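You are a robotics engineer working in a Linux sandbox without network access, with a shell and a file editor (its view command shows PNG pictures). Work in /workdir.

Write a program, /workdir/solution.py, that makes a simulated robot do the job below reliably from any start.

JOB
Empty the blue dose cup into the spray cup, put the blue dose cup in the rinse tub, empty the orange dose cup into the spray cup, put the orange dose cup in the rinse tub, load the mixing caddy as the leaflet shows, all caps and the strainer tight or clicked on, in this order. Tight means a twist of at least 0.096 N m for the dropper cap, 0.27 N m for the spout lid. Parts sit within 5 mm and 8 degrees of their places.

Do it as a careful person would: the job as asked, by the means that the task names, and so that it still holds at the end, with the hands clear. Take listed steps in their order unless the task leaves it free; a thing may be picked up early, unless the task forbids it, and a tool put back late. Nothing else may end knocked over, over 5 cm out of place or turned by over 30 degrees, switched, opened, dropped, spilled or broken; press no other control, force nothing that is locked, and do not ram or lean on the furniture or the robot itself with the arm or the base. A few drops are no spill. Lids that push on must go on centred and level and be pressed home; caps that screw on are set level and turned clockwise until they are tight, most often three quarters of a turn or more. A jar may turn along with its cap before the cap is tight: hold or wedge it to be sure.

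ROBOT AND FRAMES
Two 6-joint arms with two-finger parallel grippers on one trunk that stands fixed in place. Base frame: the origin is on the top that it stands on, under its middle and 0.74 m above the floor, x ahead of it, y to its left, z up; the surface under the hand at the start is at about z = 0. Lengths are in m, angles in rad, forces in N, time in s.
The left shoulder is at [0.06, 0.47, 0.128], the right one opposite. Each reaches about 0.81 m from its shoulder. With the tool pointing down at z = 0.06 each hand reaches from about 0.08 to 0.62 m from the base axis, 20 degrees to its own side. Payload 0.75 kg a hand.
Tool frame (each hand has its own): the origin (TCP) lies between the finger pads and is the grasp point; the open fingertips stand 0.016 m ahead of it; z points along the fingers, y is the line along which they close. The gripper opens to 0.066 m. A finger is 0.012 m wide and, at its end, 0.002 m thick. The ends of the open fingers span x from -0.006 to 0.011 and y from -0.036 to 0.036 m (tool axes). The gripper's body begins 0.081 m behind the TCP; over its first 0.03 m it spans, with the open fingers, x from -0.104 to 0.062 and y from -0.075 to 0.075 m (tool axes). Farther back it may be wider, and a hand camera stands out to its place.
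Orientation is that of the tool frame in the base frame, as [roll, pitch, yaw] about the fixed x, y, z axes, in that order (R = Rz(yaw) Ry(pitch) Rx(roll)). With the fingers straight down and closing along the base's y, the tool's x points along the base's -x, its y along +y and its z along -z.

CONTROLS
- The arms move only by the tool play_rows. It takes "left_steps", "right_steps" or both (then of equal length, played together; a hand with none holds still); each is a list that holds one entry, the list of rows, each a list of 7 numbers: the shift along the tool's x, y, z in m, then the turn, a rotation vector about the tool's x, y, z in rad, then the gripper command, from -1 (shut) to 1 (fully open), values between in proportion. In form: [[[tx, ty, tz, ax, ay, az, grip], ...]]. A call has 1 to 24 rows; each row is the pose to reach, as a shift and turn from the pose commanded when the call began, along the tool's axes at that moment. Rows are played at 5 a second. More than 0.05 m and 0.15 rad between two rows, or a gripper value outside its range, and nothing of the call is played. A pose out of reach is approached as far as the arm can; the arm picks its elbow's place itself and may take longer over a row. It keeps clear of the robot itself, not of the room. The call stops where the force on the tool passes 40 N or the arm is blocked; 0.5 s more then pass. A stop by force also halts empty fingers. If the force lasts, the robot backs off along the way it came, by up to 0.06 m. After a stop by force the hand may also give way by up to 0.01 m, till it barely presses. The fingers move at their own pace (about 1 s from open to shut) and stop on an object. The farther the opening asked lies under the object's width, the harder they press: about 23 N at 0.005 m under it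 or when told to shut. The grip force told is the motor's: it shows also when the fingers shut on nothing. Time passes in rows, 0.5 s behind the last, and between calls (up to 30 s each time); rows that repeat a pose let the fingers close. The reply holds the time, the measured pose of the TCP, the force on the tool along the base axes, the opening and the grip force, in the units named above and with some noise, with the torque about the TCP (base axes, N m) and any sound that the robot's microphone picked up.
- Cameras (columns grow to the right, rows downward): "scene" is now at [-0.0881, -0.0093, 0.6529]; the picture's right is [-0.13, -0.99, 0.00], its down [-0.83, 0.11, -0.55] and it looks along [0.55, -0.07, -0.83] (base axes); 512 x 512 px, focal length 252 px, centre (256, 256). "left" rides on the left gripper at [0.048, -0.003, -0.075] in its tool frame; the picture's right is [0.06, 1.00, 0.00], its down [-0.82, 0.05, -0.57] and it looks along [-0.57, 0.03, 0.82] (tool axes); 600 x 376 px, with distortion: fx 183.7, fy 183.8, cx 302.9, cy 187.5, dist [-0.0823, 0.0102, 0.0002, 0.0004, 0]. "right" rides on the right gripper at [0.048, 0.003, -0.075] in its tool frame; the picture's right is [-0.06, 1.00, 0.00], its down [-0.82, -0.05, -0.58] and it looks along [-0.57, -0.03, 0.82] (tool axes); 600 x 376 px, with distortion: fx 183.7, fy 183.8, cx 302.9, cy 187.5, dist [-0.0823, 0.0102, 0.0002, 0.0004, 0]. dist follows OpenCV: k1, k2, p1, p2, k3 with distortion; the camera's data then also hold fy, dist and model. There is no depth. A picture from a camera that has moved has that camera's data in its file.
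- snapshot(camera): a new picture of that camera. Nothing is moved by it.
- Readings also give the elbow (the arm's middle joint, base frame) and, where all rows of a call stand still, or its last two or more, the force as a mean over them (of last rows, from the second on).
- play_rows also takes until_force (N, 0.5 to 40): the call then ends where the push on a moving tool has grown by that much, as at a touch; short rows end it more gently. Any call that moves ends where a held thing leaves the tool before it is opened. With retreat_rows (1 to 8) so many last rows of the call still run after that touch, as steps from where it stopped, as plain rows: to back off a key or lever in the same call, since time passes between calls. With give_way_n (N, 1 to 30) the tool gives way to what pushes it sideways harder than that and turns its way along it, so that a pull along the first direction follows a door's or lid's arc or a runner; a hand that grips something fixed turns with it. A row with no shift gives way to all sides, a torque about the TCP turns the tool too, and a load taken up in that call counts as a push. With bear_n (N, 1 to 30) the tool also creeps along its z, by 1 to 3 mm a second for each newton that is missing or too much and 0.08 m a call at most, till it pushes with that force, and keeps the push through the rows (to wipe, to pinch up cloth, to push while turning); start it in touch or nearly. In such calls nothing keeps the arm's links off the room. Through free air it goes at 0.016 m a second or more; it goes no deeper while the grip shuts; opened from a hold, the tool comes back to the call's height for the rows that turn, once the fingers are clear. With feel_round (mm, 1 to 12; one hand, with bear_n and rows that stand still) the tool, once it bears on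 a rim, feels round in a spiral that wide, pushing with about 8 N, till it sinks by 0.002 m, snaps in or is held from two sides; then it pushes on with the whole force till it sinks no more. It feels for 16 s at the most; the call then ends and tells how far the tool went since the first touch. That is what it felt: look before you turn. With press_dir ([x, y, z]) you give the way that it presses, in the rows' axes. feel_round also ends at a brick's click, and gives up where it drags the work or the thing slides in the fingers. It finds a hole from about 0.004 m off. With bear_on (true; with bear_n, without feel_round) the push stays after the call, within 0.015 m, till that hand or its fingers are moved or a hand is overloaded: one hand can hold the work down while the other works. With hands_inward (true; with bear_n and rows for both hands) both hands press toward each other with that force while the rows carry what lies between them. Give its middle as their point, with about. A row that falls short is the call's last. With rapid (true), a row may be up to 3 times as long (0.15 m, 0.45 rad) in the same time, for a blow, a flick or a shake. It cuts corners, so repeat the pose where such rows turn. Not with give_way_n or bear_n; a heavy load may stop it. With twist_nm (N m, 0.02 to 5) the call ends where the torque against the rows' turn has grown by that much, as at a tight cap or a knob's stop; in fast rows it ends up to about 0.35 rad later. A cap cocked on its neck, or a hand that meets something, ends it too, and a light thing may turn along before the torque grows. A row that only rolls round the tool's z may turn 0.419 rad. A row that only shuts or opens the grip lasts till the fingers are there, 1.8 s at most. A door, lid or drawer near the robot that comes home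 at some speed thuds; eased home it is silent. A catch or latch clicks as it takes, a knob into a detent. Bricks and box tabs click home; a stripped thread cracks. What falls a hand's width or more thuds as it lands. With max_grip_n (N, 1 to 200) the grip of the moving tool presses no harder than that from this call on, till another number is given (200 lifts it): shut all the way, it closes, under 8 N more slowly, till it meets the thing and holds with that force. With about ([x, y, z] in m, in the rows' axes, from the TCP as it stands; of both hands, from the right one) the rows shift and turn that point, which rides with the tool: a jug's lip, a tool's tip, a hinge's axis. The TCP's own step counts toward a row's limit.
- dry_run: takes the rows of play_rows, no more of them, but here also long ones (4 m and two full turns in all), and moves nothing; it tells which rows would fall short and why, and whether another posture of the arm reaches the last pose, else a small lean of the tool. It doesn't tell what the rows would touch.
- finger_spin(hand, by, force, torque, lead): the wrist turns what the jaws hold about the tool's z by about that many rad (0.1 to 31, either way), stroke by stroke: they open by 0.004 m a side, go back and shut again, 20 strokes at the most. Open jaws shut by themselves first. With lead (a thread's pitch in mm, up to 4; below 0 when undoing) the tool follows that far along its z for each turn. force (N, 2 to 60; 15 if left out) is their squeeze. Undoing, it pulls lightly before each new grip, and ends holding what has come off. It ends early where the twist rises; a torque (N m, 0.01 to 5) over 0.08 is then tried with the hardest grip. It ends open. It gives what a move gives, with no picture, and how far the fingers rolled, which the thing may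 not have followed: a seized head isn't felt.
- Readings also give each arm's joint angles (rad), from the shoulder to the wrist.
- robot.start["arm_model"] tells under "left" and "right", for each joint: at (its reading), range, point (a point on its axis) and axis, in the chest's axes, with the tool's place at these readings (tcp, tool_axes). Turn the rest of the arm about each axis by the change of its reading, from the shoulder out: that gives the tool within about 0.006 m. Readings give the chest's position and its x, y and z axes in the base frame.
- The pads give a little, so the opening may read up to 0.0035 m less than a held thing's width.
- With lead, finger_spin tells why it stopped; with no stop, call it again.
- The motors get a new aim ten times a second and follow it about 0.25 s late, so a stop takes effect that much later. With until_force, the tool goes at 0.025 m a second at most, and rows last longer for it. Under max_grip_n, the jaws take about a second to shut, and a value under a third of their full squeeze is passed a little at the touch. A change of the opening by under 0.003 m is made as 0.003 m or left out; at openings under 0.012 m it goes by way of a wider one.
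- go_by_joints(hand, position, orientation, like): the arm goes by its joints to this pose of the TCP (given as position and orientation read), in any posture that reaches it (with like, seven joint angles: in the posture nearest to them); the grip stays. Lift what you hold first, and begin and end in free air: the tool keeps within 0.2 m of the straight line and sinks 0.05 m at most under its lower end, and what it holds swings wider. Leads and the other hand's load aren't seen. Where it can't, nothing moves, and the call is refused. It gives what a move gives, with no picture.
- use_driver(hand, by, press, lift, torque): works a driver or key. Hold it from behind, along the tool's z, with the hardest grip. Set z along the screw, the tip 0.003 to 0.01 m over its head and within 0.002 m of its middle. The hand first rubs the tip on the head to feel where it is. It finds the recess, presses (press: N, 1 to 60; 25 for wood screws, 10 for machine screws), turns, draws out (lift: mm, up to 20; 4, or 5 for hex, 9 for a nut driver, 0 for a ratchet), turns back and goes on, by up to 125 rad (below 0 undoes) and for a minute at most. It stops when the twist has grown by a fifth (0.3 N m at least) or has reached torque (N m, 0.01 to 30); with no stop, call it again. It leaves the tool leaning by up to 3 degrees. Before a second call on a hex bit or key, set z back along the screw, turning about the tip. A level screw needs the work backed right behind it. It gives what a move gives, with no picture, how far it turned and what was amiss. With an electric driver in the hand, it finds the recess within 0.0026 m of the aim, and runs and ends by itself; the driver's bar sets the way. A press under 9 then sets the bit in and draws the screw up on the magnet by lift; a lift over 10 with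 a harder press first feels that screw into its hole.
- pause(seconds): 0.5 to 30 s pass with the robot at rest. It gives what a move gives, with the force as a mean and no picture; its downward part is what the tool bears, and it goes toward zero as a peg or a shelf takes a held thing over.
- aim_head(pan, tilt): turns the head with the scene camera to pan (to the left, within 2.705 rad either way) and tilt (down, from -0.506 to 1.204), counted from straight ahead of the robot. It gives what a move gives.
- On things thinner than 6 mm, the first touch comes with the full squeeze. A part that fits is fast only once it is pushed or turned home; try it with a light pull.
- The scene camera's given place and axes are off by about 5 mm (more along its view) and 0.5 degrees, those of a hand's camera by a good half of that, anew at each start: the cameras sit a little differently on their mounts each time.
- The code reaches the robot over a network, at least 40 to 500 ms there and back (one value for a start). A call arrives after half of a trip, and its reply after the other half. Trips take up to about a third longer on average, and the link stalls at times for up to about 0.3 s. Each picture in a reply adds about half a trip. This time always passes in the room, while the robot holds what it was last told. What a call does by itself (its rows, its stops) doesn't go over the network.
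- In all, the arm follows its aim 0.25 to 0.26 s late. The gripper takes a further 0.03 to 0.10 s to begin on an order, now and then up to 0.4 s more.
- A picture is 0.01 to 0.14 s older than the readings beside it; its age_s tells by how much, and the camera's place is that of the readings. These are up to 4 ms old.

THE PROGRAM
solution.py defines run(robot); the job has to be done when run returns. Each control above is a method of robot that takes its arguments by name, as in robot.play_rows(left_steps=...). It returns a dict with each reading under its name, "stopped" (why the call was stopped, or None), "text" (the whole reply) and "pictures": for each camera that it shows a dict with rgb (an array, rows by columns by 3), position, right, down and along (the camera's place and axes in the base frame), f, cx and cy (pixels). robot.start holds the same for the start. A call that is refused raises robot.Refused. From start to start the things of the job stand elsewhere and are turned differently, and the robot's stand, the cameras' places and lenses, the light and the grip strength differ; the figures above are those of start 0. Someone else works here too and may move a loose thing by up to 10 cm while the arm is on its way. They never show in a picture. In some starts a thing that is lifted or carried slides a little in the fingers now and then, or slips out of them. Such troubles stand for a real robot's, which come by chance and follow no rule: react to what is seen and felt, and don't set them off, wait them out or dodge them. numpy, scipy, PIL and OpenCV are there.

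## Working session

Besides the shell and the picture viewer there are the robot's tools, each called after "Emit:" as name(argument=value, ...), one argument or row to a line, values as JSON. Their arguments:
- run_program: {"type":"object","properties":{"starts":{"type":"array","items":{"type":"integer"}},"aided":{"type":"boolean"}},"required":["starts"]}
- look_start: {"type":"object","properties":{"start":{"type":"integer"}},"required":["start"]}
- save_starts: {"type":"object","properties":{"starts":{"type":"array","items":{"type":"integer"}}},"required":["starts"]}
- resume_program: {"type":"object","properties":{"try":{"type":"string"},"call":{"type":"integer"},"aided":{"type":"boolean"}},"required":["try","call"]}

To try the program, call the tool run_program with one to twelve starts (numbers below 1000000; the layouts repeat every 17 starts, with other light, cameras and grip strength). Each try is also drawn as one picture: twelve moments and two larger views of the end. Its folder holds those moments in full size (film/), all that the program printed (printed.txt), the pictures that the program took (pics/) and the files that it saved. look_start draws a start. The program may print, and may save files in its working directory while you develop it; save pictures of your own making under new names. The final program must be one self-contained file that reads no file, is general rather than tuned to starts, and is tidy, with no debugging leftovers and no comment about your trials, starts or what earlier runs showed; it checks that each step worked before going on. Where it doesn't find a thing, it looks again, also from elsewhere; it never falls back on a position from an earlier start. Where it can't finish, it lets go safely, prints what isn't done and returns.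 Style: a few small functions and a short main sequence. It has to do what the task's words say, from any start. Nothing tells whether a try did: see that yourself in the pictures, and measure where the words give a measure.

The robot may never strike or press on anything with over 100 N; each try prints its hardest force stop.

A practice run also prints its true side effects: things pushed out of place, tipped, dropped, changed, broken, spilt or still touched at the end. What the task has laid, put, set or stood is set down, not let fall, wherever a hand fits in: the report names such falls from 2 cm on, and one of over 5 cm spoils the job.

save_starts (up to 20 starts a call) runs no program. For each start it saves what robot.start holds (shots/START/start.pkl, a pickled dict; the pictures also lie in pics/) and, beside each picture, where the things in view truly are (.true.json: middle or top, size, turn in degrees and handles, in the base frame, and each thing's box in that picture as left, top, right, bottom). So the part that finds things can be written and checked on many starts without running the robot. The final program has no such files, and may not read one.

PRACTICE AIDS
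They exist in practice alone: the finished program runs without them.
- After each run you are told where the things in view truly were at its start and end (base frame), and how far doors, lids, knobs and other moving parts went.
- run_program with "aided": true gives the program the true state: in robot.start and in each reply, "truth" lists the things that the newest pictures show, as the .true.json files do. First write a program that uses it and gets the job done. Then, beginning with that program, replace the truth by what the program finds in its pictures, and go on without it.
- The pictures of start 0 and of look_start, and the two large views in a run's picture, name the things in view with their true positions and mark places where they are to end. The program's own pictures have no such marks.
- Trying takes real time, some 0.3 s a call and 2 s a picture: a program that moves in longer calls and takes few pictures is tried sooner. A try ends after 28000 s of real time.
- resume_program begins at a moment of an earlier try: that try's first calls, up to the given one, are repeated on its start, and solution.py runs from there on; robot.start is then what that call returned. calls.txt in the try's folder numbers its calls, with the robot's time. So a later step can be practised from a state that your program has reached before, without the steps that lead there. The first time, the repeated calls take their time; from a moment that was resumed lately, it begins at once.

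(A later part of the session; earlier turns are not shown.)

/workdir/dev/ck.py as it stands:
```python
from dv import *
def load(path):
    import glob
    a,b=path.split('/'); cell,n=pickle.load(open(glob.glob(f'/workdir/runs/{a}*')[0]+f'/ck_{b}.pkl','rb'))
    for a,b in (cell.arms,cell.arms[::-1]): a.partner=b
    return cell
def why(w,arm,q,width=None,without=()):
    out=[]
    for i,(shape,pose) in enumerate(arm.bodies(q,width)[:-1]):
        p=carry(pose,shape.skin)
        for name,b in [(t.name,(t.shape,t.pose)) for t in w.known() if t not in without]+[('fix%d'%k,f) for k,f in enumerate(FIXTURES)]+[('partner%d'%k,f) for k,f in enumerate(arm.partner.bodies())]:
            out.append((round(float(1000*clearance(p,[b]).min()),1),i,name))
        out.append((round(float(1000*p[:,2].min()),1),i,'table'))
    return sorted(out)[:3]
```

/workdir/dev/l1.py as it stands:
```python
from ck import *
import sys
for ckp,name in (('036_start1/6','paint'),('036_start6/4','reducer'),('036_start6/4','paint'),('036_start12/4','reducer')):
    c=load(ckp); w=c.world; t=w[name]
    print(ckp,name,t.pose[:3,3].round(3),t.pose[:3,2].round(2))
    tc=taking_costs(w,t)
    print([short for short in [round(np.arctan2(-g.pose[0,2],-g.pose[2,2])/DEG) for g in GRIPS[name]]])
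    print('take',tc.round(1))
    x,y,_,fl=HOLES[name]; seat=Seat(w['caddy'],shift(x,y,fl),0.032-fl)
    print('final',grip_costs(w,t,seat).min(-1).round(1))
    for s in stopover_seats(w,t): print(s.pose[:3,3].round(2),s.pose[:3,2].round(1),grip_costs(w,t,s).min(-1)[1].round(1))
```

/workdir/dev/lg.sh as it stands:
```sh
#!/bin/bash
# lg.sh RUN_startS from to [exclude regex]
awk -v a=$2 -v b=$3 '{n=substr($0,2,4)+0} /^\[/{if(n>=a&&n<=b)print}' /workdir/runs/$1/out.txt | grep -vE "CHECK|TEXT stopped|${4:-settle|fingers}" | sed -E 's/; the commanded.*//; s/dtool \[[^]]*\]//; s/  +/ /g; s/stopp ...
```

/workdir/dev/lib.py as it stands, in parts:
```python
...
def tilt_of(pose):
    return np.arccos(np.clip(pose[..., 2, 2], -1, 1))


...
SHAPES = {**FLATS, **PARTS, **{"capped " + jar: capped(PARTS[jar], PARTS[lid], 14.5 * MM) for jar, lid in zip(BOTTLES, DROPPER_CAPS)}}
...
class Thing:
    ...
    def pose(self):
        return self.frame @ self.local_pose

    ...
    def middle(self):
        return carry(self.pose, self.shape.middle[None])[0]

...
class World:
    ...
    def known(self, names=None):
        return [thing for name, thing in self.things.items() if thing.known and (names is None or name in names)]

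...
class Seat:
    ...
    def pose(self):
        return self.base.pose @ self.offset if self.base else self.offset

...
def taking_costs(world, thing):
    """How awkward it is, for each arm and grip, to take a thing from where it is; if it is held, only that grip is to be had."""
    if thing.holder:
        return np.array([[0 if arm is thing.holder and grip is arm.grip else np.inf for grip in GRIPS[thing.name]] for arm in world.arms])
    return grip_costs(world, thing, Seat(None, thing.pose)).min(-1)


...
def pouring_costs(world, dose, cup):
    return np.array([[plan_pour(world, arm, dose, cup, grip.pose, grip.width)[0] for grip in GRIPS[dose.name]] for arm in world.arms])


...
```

```bash
cd /workdir/dev; export OMP_NUM_THREADS=1; sed -i "s/runs\/{a}\*/runs\/{a}/" ck.py; python3 l1.py; cat > l2.py <<'E'
from ck import *
c=load('036_start0/end'); w=c.world
c=load('036_start0/2'); w=c.world; d=w['orange dose cup']; cup=w['spray cup']
print(cup.pose.round(3), d.pose[:3,3])
print(pouring_costs(w,d,cup).round(1))
print(taking_costs(w,d).round(1))
for t in w.known(): print(t.name,t.middle.round(3),round(tilt_of(t.pose)/DEG))
E
python3 l2.py
```

```text
036_start1/6 paint [ 0.174 -0.377  0.019] [ 0.18 -0.98 -0.01]
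[0, 15, -15, 30, -30, 50, -50, 65, -65, 40, -40]
take [[inf inf inf inf inf inf inf inf inf inf inf]
 [inf inf inf inf inf inf inf inf inf inf inf]]
final [[inf inf inf 1.6 0.9 inf 3.2 inf 3.4 inf inf]
 [0.1 0.3 0.3 0.5 0.6 1.1 2.5 1.7 2.8 1.1 2.3]]
[ 0.13 -0.14  0.  ] [0. 0. 1.] [0.1 0.3 0.3 0.4 0.6 1.1 2.5 inf 3.2 1.  2.3]
[ 0.27 -0.26  0.01] [0. 0. 1.] [0.1 0.3 0.3 0.4 0.6 0.9 2.5 1.4 2.8 0.9 2.4]
[ 0.43 -0.1   0.  ] [0. 0. 1.] [0.1 0.4 0.3 0.7 0.5 1.3 2.6 inf 3.4 1.3 2.3]
[ 0.13 -0.2   0.  ] [0. 0. 1.] [0.1 0.3 0.3 0.4 0.6 1.  2.5 inf 3.  1.  2.4]
[0.15 0.02 0.  ] [0. 0. 1.] [0.1 0.3 0.3 0.6 0.5 1.5 2.6 inf 3.6 1.3 2.3]
[ 0.43 -0.04  0.  ] [0. 0. 1.] [inf 0.5 0.3 0.7 0.5 1.3 2.6 inf 3.4 1.3 2.2]
[ 0.08 -0.14  0.02] [1. 0. 0.] [inf inf inf inf inf inf inf 1.6 2.5 inf inf]
[ 0.13 -0.19  0.02] [0. 1. 0.] [inf inf inf inf inf inf 2.2 inf 2.4 inf inf]
[ 0.18 -0.14  0.02] [-1.  0.  0.] [inf inf inf inf inf 1.5 2.4 1.6 2.6 1.8 inf]
[ 0.13 -0.09  0.02] [-0. -1.  0.] [inf inf inf inf inf 3.3 4.2 2.  3.6 3.7 inf]
[ 0.22 -0.26  0.03] [1. 0. 0.] [inf inf inf inf inf 1.8 2.3 1.8 2.4 2.  inf]
[ 0.27 -0.31  0.03] [0. 1. 0.] [inf inf inf inf inf 2.1 inf 2.2 2.4 inf inf]
[ 0.32 -0.26  0.03] [-1.  0.  0.] [inf inf inf inf inf 1.7 2.6 1.6 2.8 2.2 2.9]
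[ 0.27 -0.21  0.03] [-0. -1.  0.] [inf inf inf inf inf 1.6 2.6 1.6 2.8 2.  2.8]
[ 0.38 -0.1   0.02] [1. 0. 0.] [inf inf inf inf inf inf inf inf inf inf inf]
[ 0.43 -0.15  0.02] [0. 1. 0.] [inf inf inf inf inf inf inf inf inf inf inf]
[ 0.48 -0.1   0.02] [-1.  0.  0.] [inf inf inf inf inf inf inf inf inf inf inf]
[ 0.43 -0.05  0.02] [-0. -1.  0.] [inf inf inf inf inf inf inf 1.4 2.7 inf inf]
036_start6/4 reducer [ 0.496 -0.338  0.025] [ 1.    0.05 -0.  ]
[0, 15, -15, 30, -30, 50, -50, 65, -65, 40, -40]
take [[inf inf inf inf inf inf inf inf inf inf inf]
 [inf inf inf inf inf inf inf inf inf inf inf]]
final [[inf 0.5 0.3 0.7 0.4 1.1 2.4 1.5 2.8 1.2 2.1]
 [inf inf inf 0.8 0.4 1.2 2.4 1.6 2.9 1.2 2.1]]
[ 0.19 -0.1   0.  ] [0. 0. 1.] [0.1 0.3 0.3 0.5 0.4 1.  2.5 1.4 2.8 1.1 2.3]
[ 0.19 -0.16  0.  ] [0. 0. 1.] [0.1 0.3 0.3 0.5 0.4 1.  2.5 1.3 2.8 1.  2.3]
[ 0.19 -0.04  0.  ] [0. 0. 1.] [0.1 0.3 0.3 0.6 0.4 1.  2.5 1.6 2.8 1.1 2.3]
[ 0.13 -0.12  0.  ] [0. 0. 1.] [0.1 0.3 0.3 0.5 0.4 1.  2.5 1.4 2.8 1.  2.3]
[0.19 0.02 0.  ] [0. 0. 1.] [0.1 0.4 0.3 0.6 0.4 1.1 2.5 1.9 2.8 1.1 2.2]
[ 0.13 -0.06  0.  ] [0. 0. 1.] [0.1 0.3 0.3 0.6 0.4 1.  2.5 1.6 2.8 1.1 2.3]
[ 0.12 -0.1   0.03] [1. 0. 0.] [inf inf inf inf inf 1.3 inf 1.4 2.4 inf inf]
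[ 0.19 -0.17  0.03] [0. 1. 0.] [inf inf inf inf inf 2.2 2.5 2.4 2.3 inf inf]
[ 0.26 -0.1   0.03] [-1.  0.  0.] [inf inf inf inf inf 1.3 2.4 1.4 2.5 1.6 2.6]
[ 0.19 -0.03  0.03] [-0. -1.  0.] [inf inf inf inf inf 2.  3.2 1.5 3.  2.4 inf]
[ 0.12 -0.16  0.03] [1. 0. 0.] [inf inf inf inf inf 1.4 inf 1.4 2.4 inf inf]
[ 0.19 -0.23  0.03] [0. 1. 0.] [inf inf inf inf inf 2.2 2.2 2.3 2.3 2.3 2.8]
[ 0.26 -0.16  0.03] [-1.  0.  0.] [inf inf inf inf inf 1.4 2.4 1.4 2.5 1.6 2.6]
[ 0.19 -0.09  0.03] [-0. -1.  0.] [inf inf inf inf inf 1.9 3.  1.6 3.  2.5 inf]
[ 0.12 -0.04  0.03] [1. 0. 0.] [inf inf inf inf inf 1.3 inf 1.4 2.4 inf inf]
[ 0.19 -0.11  0.03] [0. 1. 0.] [inf inf inf inf inf inf inf 2.4 2.5 inf inf]
[ 0.26 -0.04  0.03] [-1.  0.  0.] [inf inf inf inf inf inf inf 1.3 inf inf inf]
[0.19 0.03 0.03] [-0. -1.  0.] [inf inf inf inf inf 2.1 3.3 1.4 3.  2.6 inf]
036_start6/4 paint [ 0.183 -0.358  0.018] [-1.   -0.01  0.05]
[0, 15, -15, 30, -30, 50, -50, 65, -65, 40, -40]
take [[inf inf inf inf inf inf inf inf inf inf inf]
 [inf inf inf inf inf inf inf inf inf inf inf]]
final [[inf inf inf 1.9 inf 1.5 2.5 inf 3.2 1.6 2.1]
 [0.1 0.3 0.3 0.6 0.5 1.1 2.5 1.8 2.9 1.1 2.3]]
[ 0.19 -0.1   0.  ] [0. 0. 1.] [0.1 0.3 0.3 0.5 0.6 1.1 2.5 inf 3.  1.  2.3]
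[ 0.19 -0.16  0.  ] [0. 0. 1.] [0.1 0.3 0.3 0.5 0.6 1.  2.6 inf 2.9 1.  2.4]
[ 0.19 -0.04  0.  ] [0. 0. 1.] [0.1 0.3 0.3 0.5 0.5 1.2 2.5 inf 3.3 1.1 2.3]
[ 0.13 -0.12  0.  ] [0. 0. 1.] [0.1 0.3 0.3 0.5 0.6 1.1 2.5 inf 2.9 1.  2.4]
[0.19 0.02 0.  ] [0. 0. 1.] [0.1 0.3 0.3 0.6 0.5 1.4 2.5 inf 3.3 1.2 2.3]
[ 0.13 -0.06  0.  ] [0. 0. 1.] [0.1 0.3 0.3 0.5 0.6 1.3 2.5 inf 2.9 1.  2.3]
[ 0.14 -0.1   0.02] [1. 0. 0.] [inf inf inf inf inf inf inf 1.6 2.5 inf inf]
[ 0.19 -0.15  0.02] [0. 1. 0.] [inf inf inf inf inf 2.4 2.5 2.6 2.4 inf inf]
[ 0.24 -0.1   0.02] [-1.  0.  0.] [inf inf inf inf inf 1.5 2.5 1.5 2.6 1.7 inf]
[ 0.19 -0.05  0.02] [-0. -1.  0.] [inf inf inf inf inf 2.5 3.5 1.7 3.2 2.8 inf]
[ 0.14 -0.16  0.02] [1. 0. 0.] [inf inf inf inf inf inf inf 1.6 2.5 inf inf]
[ 0.19 -0.21  0.02] [0. 1. 0.] [inf inf inf inf inf 2.4 2.2 2.5 2.4 2.5 inf]
[ 0.24 -0.16  0.02] [-1.  0.  0.] [inf inf inf inf inf 1.5 2.5 1.5 2.6 1.8 inf]
[ 0.19 -0.11  0.02] [-0. -1.  0.] [inf inf inf inf inf 2.4 3.3 1.8 3.2 2.8 inf]
[ 0.14 -0.04  0.02] [1. 0. 0.] [inf inf inf inf inf inf inf 1.5 2.5 inf inf]
[ 0.19 -0.09  0.02] [0. 1. 0.] [inf inf inf inf inf inf inf 2.6 2.6 inf inf]
[ 0.24 -0.04  0.02] [-1.  0.  0.] [inf inf inf inf inf inf inf 1.5 inf inf inf]
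[0.19 0.01 0.02] [-0. -1.  0.] [inf inf inf inf inf 2.4 3.5 1.6 3.1 3.  inf]
036_start12/4 reducer [ 0.489 -0.338  0.026] [ 0.97 -0.23 -0.  ]
[0, 15, -15, 30, -30, 50, -50, 65, -65, 40, -40]
take [[inf inf inf inf inf inf inf inf inf inf inf]
 [inf inf inf inf inf inf inf inf inf inf inf]]
final [[inf inf inf 0.8 0.4 1.2 2.4 1.5 2.9 1.3 2.1]
 [inf 0.6 0.3 0.7 0.4 1.1 2.5 1.5 2.9 1.2 2.1]]
[ 0.19 -0.1   0.  ] [0. 0. 1.] [0.1 0.3 0.3 0.5 0.4 1.  2.5 1.4 2.8 1.  2.3]
[ 0.19 -0.16  0.  ] [0. 0. 1.] [0.1 0.3 0.3 0.5 0.4 0.9 2.5 1.3 2.9 1.  2.3]
[ 0.19 -0.04  0.  ] [0. 0. 1.] [0.1 0.3 0.3 0.6 0.4 1.  2.5 1.6 2.8 1.1 2.3]
[ 0.13 -0.12  0.  ] [0. 0. 1.] [0.1 0.3 0.3 0.5 0.4 0.9 2.5 1.4 2.8 1.  2.3]
[ 0.19 -0.22  0.  ] [0. 0. 1.] [0.1 0.3 0.3 0.5 0.4 0.9 2.5 1.2 2.8 1.  2.4]
[ 0.13 -0.06  0.  ] [0. 0. 1.] [0.1 0.3 0.3 0.5 0.4 1.  2.5 1.6 2.8 1.1 2.3]
[ 0.12 -0.1   0.03] [1. 0. 0.] [inf inf inf inf inf 1.3 inf 1.4 2.4 1.9 inf]
[ 0.19 -0.17  0.03] [0. 1. 0.] [inf inf inf inf inf 2.  2.5 2.2 2.3 inf inf]
[ 0.26 -0.1   0.03] [-1.  0.  0.] [inf inf inf inf inf 1.3 2.4 1.3 2.5 1.6 2.7]
[ 0.19 -0.03  0.03] [-0. -1.  0.] [inf inf inf inf inf 2.1 3.2 1.6 3.  2.5 inf]
[ 0.12 -0.16  0.03] [1. 0. 0.] [inf inf inf inf inf 1.5 inf 1.5 2.4 inf inf]
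[ 0.19 -0.23  0.03] [0. 1. 0.] [inf inf inf inf inf 2.  2.2 2.1 2.3 2.2 2.8]
[ 0.26 -0.16  0.03] [-1.  0.  0.] [inf inf inf inf inf 1.4 2.4 1.4 2.5 1.6 2.7]
[ 0.19 -0.09  0.03] [-0. -1.  0.] [inf inf inf inf inf 2.  3.  1.6 3.  2.5 inf]
[ 0.12 -0.04  0.03] [1. 0. 0.] [inf inf inf inf inf 1.3 inf 1.4 2.4 inf inf]
[ 0.19 -0.11  0.03] [0. 1. 0.] [inf inf inf inf inf inf inf 2.2 2.6 inf inf]
[ 0.26 -0.04  0.03] [-1.  0.  0.] [inf inf inf inf inf inf inf 1.3 inf inf inf]
[0.19 0.03 0.03] [-0. -1.  0.] [inf inf inf inf inf 2.1 3.3 1.4 3.  2.6 3.9]
[[ 0.991 -0.044  0.123  0.476]
 [ 0.062  0.987 -0.146  0.05 ]
 [-0.115  0.153  0.982  0.005]
 [ 0.     0.     0.     1.   ]] [ 0.5703  0.2877 -0.0002]
[[inf inf inf inf 1.1 inf inf]
 [inf inf inf inf inf inf inf]]
[[0.4 0.4 1.4 1.1 1.8 0.6 0.7]
 [inf inf inf inf inf inf inf]]
caddy [ 0.337 -0.099  0.016] 0
cup board [0.338 0.153 0.004] 0
bottle board [ 0.336 -0.339  0.004] 0
rinse tub [0.323 0.355 0.011] 0
leaflet [ 0.647 -0.1    0.133] 0
reducer [ 0.458 -0.338  0.083] 0
gloss [ 0.333 -0.377  0.067] 0
paint [ 0.266 -0.489  0.049] 0
spray cup [0.482 0.044 0.045] 11
blue dose cup [0.356 0.366 0.027] 0
orange dose cup [0.57  0.288 0.022] 0
spout lid [0.195 0.206 0.023] 10
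orange cap [ 0.51  -0.433  0.009] 0
blue cap [ 0.245 -0.294  0.017] 0
black cap [ 0.476 -0.137  0.009] 0
dust cap [0.568 0.182 0.014] 0
strainer [ 0.234 -0.037  0.008] 82
```

```bash
cd /workdir/dev; grep -E "cap_glo|cap_red" /workdir/runs/036_start4/out.txt | sed -E 's/dtool \[[^]]*\]//; s/  +/ /g' | cut -c1-140 | sed -n '1,200p' | awk 'NR%4==0' | head -20; cat sh.py; grep -n "def overlay" -A14 dv.py
```

```text
[ 545] look right cap_glo:38
[ 607] look right cap_glo:28 paint:100(0.4,1.0) bla_cap:87
[ 640] look right cap_glo:41 bla_cap:92(1.1,0.2)
[ 668] look right cap_glo:35 paint:100 bla_cap:89
[ 756] look left caddy:44 cap_red:42 cap_glo:21 spr_cup:88
[ 780] look right cap_glo:19 spo_lid:81
[ 808] look right cap_glo:20 spo_lid:88
[ 832] look right cap_glo:46
# python3 sh.py RUN n1 n2 ... [-c cols] [-s scale]: tile overlays
import sys,glob,cv2,numpy as np
a=sys.argv[1:]; cols=2; sc=.66
if '-c' in a: i=a.index('-c'); cols=int(a[i+1]); del a[i:i+2]
if '-s' in a: i=a.index('-s'); sc=float(a[i+1]); del a[i:i+2]
crop=None
if '-x' in a: i=a.index('-x'); crop=[int(v) for v in a[i+1].split(',')]; del a[i:i+2]
d=glob.glob(f'/workdir/runs/{a[0]}*')[0]; F=sorted(glob.glob(d+'/ov/*'))
sel=[]
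for x in a[1:]:
    lo,hi=(x.split('-')+[x])[:2]; sel+=[f for f in F if int(lo)<=int(f.split('/')[-1][:4])<=int(hi)]
ims=[]
for f in sel:
    im=cv2.imread(f)
    if crop: im=im[crop[1]:crop[3],crop[0]:crop[2]]
    im=cv2.resize(im,None,fx=sc,fy=sc,interpolation=cv2.INTER_AREA if sc<1 else cv2.INTER_CUBIC); cv2.putText(im,f.split('/')[-1][:-4],(4,16),0,.55,(0,0,255),2); ims.append(im)
h,w=max(i.shape[0] for i in ims),max(i.shape[1] for i in ims); W=np.zeros((h*((len(ims)+cols-1)//cols),w*cols,3),np.uint8)
for j,im in enumerate(ims): W[j//cols*h:j//cols*h+im.shape[0],j%cols*w:j%cols*w+im.shape[1]]=im
cv2.imwrite('/tmp/a.png',W); print(len(ims),W.shape)
15:def overlay(w,view,s=1,robot=False,crop=None):
16-    A=np.array([[s,0,(s-1)/2],[0,s,(s-1)/2]],float); size=(int(view.rgb.shape[1]*s),int(view.rgb.shape[0]*s))
17-    if crop is not None:
18-        c=view.project(crop[0])[0]; s=crop[2]/(2*crop[1]*view.focal[0]/norm(crop[0]-view.eye)); A=np.array([[s,0,crop[2]/2-s*c[0]],[0,s,crop[2]/2-s*c[1]]]); size=(crop[2],crop[2])
19-    im=cv2.warpAffine(view.rgb,A,size,flags=cv2.INTER_CUBIC)
20-    def dots(P,c):
21-        uv,ok=view.project(P)
22-        for u in (uv[ok]@A[:,:2].T+A[:,2]).round().astype(int):
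23-            if 0<=u[0]<size[0] and 0<=u[1]<size[1]: im[u[1]:u[1]+1+(s>2.5),u[0]:u[0]+1+(s>2.5)]=c
24-    for t in w.known(): dots(t.placed(w.visible_outline(view,t)),(255,0,255))
25-    if robot:
26-        for sh,p in view.robot_bodies+FIXTURES: dots(carry(p,sh.skin),(255,255,0))
27-    return im
28-def truth_name(t):
29-    n=t['name'].replace(' dropper','').replace('paint strainer','strainer').replace('mixing ','').replace(' inside','')
```

```bash
cd /workdir/dev; python3 sh.py 036_start4 607 780 -c 2 -s 0.9; export OMP_NUM_THREADS=1; python3 -c "
from dv import *
for n in ('gloss','capped gloss'):
    s=SHAPES[n]; print(n); print([(round(r*1000,1),round(z*1000,1),int(c),int(m)) for r,z,c,m in zip(s.r,s.z,s.colours,s.marked)])
" | sed 's/np.float64//g'
```

```text
2 (508, 1620, 3)
gloss
[((0.0), (0.0), 9, 0), ((18.6), (0.0), 9, 0), ((20.6), (0.5), 9, 0), ((21.1), (2.5), 9, 0), ((21.1), (31.5), 4, 1), ((21.1), (70.0), 9, 1), ((21.1), (89.4), 9, 0), ((20.6), (92.1), 9, 0), ((18.5), (93.9), 9, 0), ((10.6), (98.5), 8, 1), ((10.6), (107.8), 9, 1), ((10.6), (117.7), 9, 0), ((10.5), (117.9), 9, 1), ((10.3), (118.0), 9, 0), ((0.0), (118.0), 14, 0)]
capped gloss
[((0.0), (0.0), 9, 0), ((18.6), (0.0), 9, 0), ((20.6), (0.5), 9, 1), ((21.1), (2.5), 9, 0), ((21.1), (31.5), 4, 1), ((21.1), (70.0), 9, 1), ((21.1), (89.4), 9, 0), ((20.6), (92.1), 9, 0), ((18.5), (93.9), 9, 0), ((10.6), (98.5), 8, 1), ((10.3), (103.5), 8, 1), ((13.4), (103.5), 8, 0), ((13.6), (103.6), 8, 1), ((13.6), (103.8), 8, 0), ((13.6), (121.5), 8, 0), ((13.5), (122.3), 8, 1), ((12.7), (122.5), 8, 0), ((0.0), (122.5), 14, 0)]
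```

View /tmp/a.png

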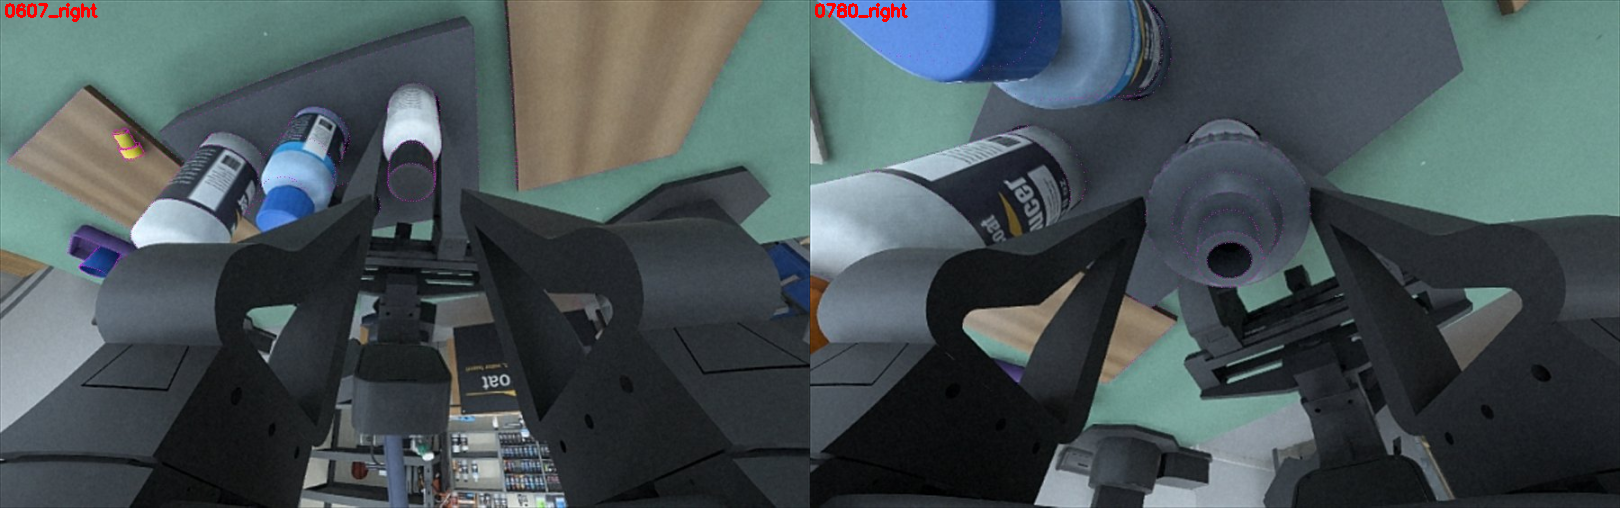

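```bash
cd /workdir/dev; python3 sh.py 036_start4 545 607 640 -c 3 -s 2 -x 220,90,500,380; ./lg.sh 036_start4 515 548
```

```text
3 (580, 1680, 3)
[ 516] look left cap_red:45 gloss:81(1.4,5.2) blu_cap:74(2.7,2.6)
[ 518] STEP 10 have the capped gloss in the caddy real 1124
[ 518] STEP 11 screw the black cap on the paint real 1124
[ 518] make_room paint function
[ 518] plan_twist (1.739,hold(left,grip(w36,l-60),1),hold(right,grip(w25,l-20),11))
[ 518] stopover black cap ..
[ 518] -> (seat(None,[ 0.18 -0.1 0.013]),..)
[ 518] pick black cap hold(right,grip(w19,l-180),1)
[ 518] approach black cap hold(right,grip(w19,l-180),1)
[ 520] look right bla_cap:94
[ 525] look right bla_cap:92
[ 532] look right bla_cap:100(2.2,1.2)
[ 532] stopover black cap ..
[ 532] -> (seat(None,[ 0.18 -0.1 0.013]),..)
[ 532] set_down black cap seat(None,[ 0.18 -0.1 0.013])
[ 536] look right bla_cap:96(1.2,2.6)
[ 536] lower black cap seat(None,[ 0.18 -0.1 0.013])
[ 538] -> True
[ 538] let_go black cap
[ 542] look right bla_cap:0
[ 542] TROUBLE the black cap is not where it was
[ 542] recover keep_load=1
[ 543] find paint
[ 543] inspect paint
[ 545] look right cap_glo:38
[ 547] look right bla_cap:8
[ 547] -> bool
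[ 547] find black cap
[ 547] inspect black cap
```

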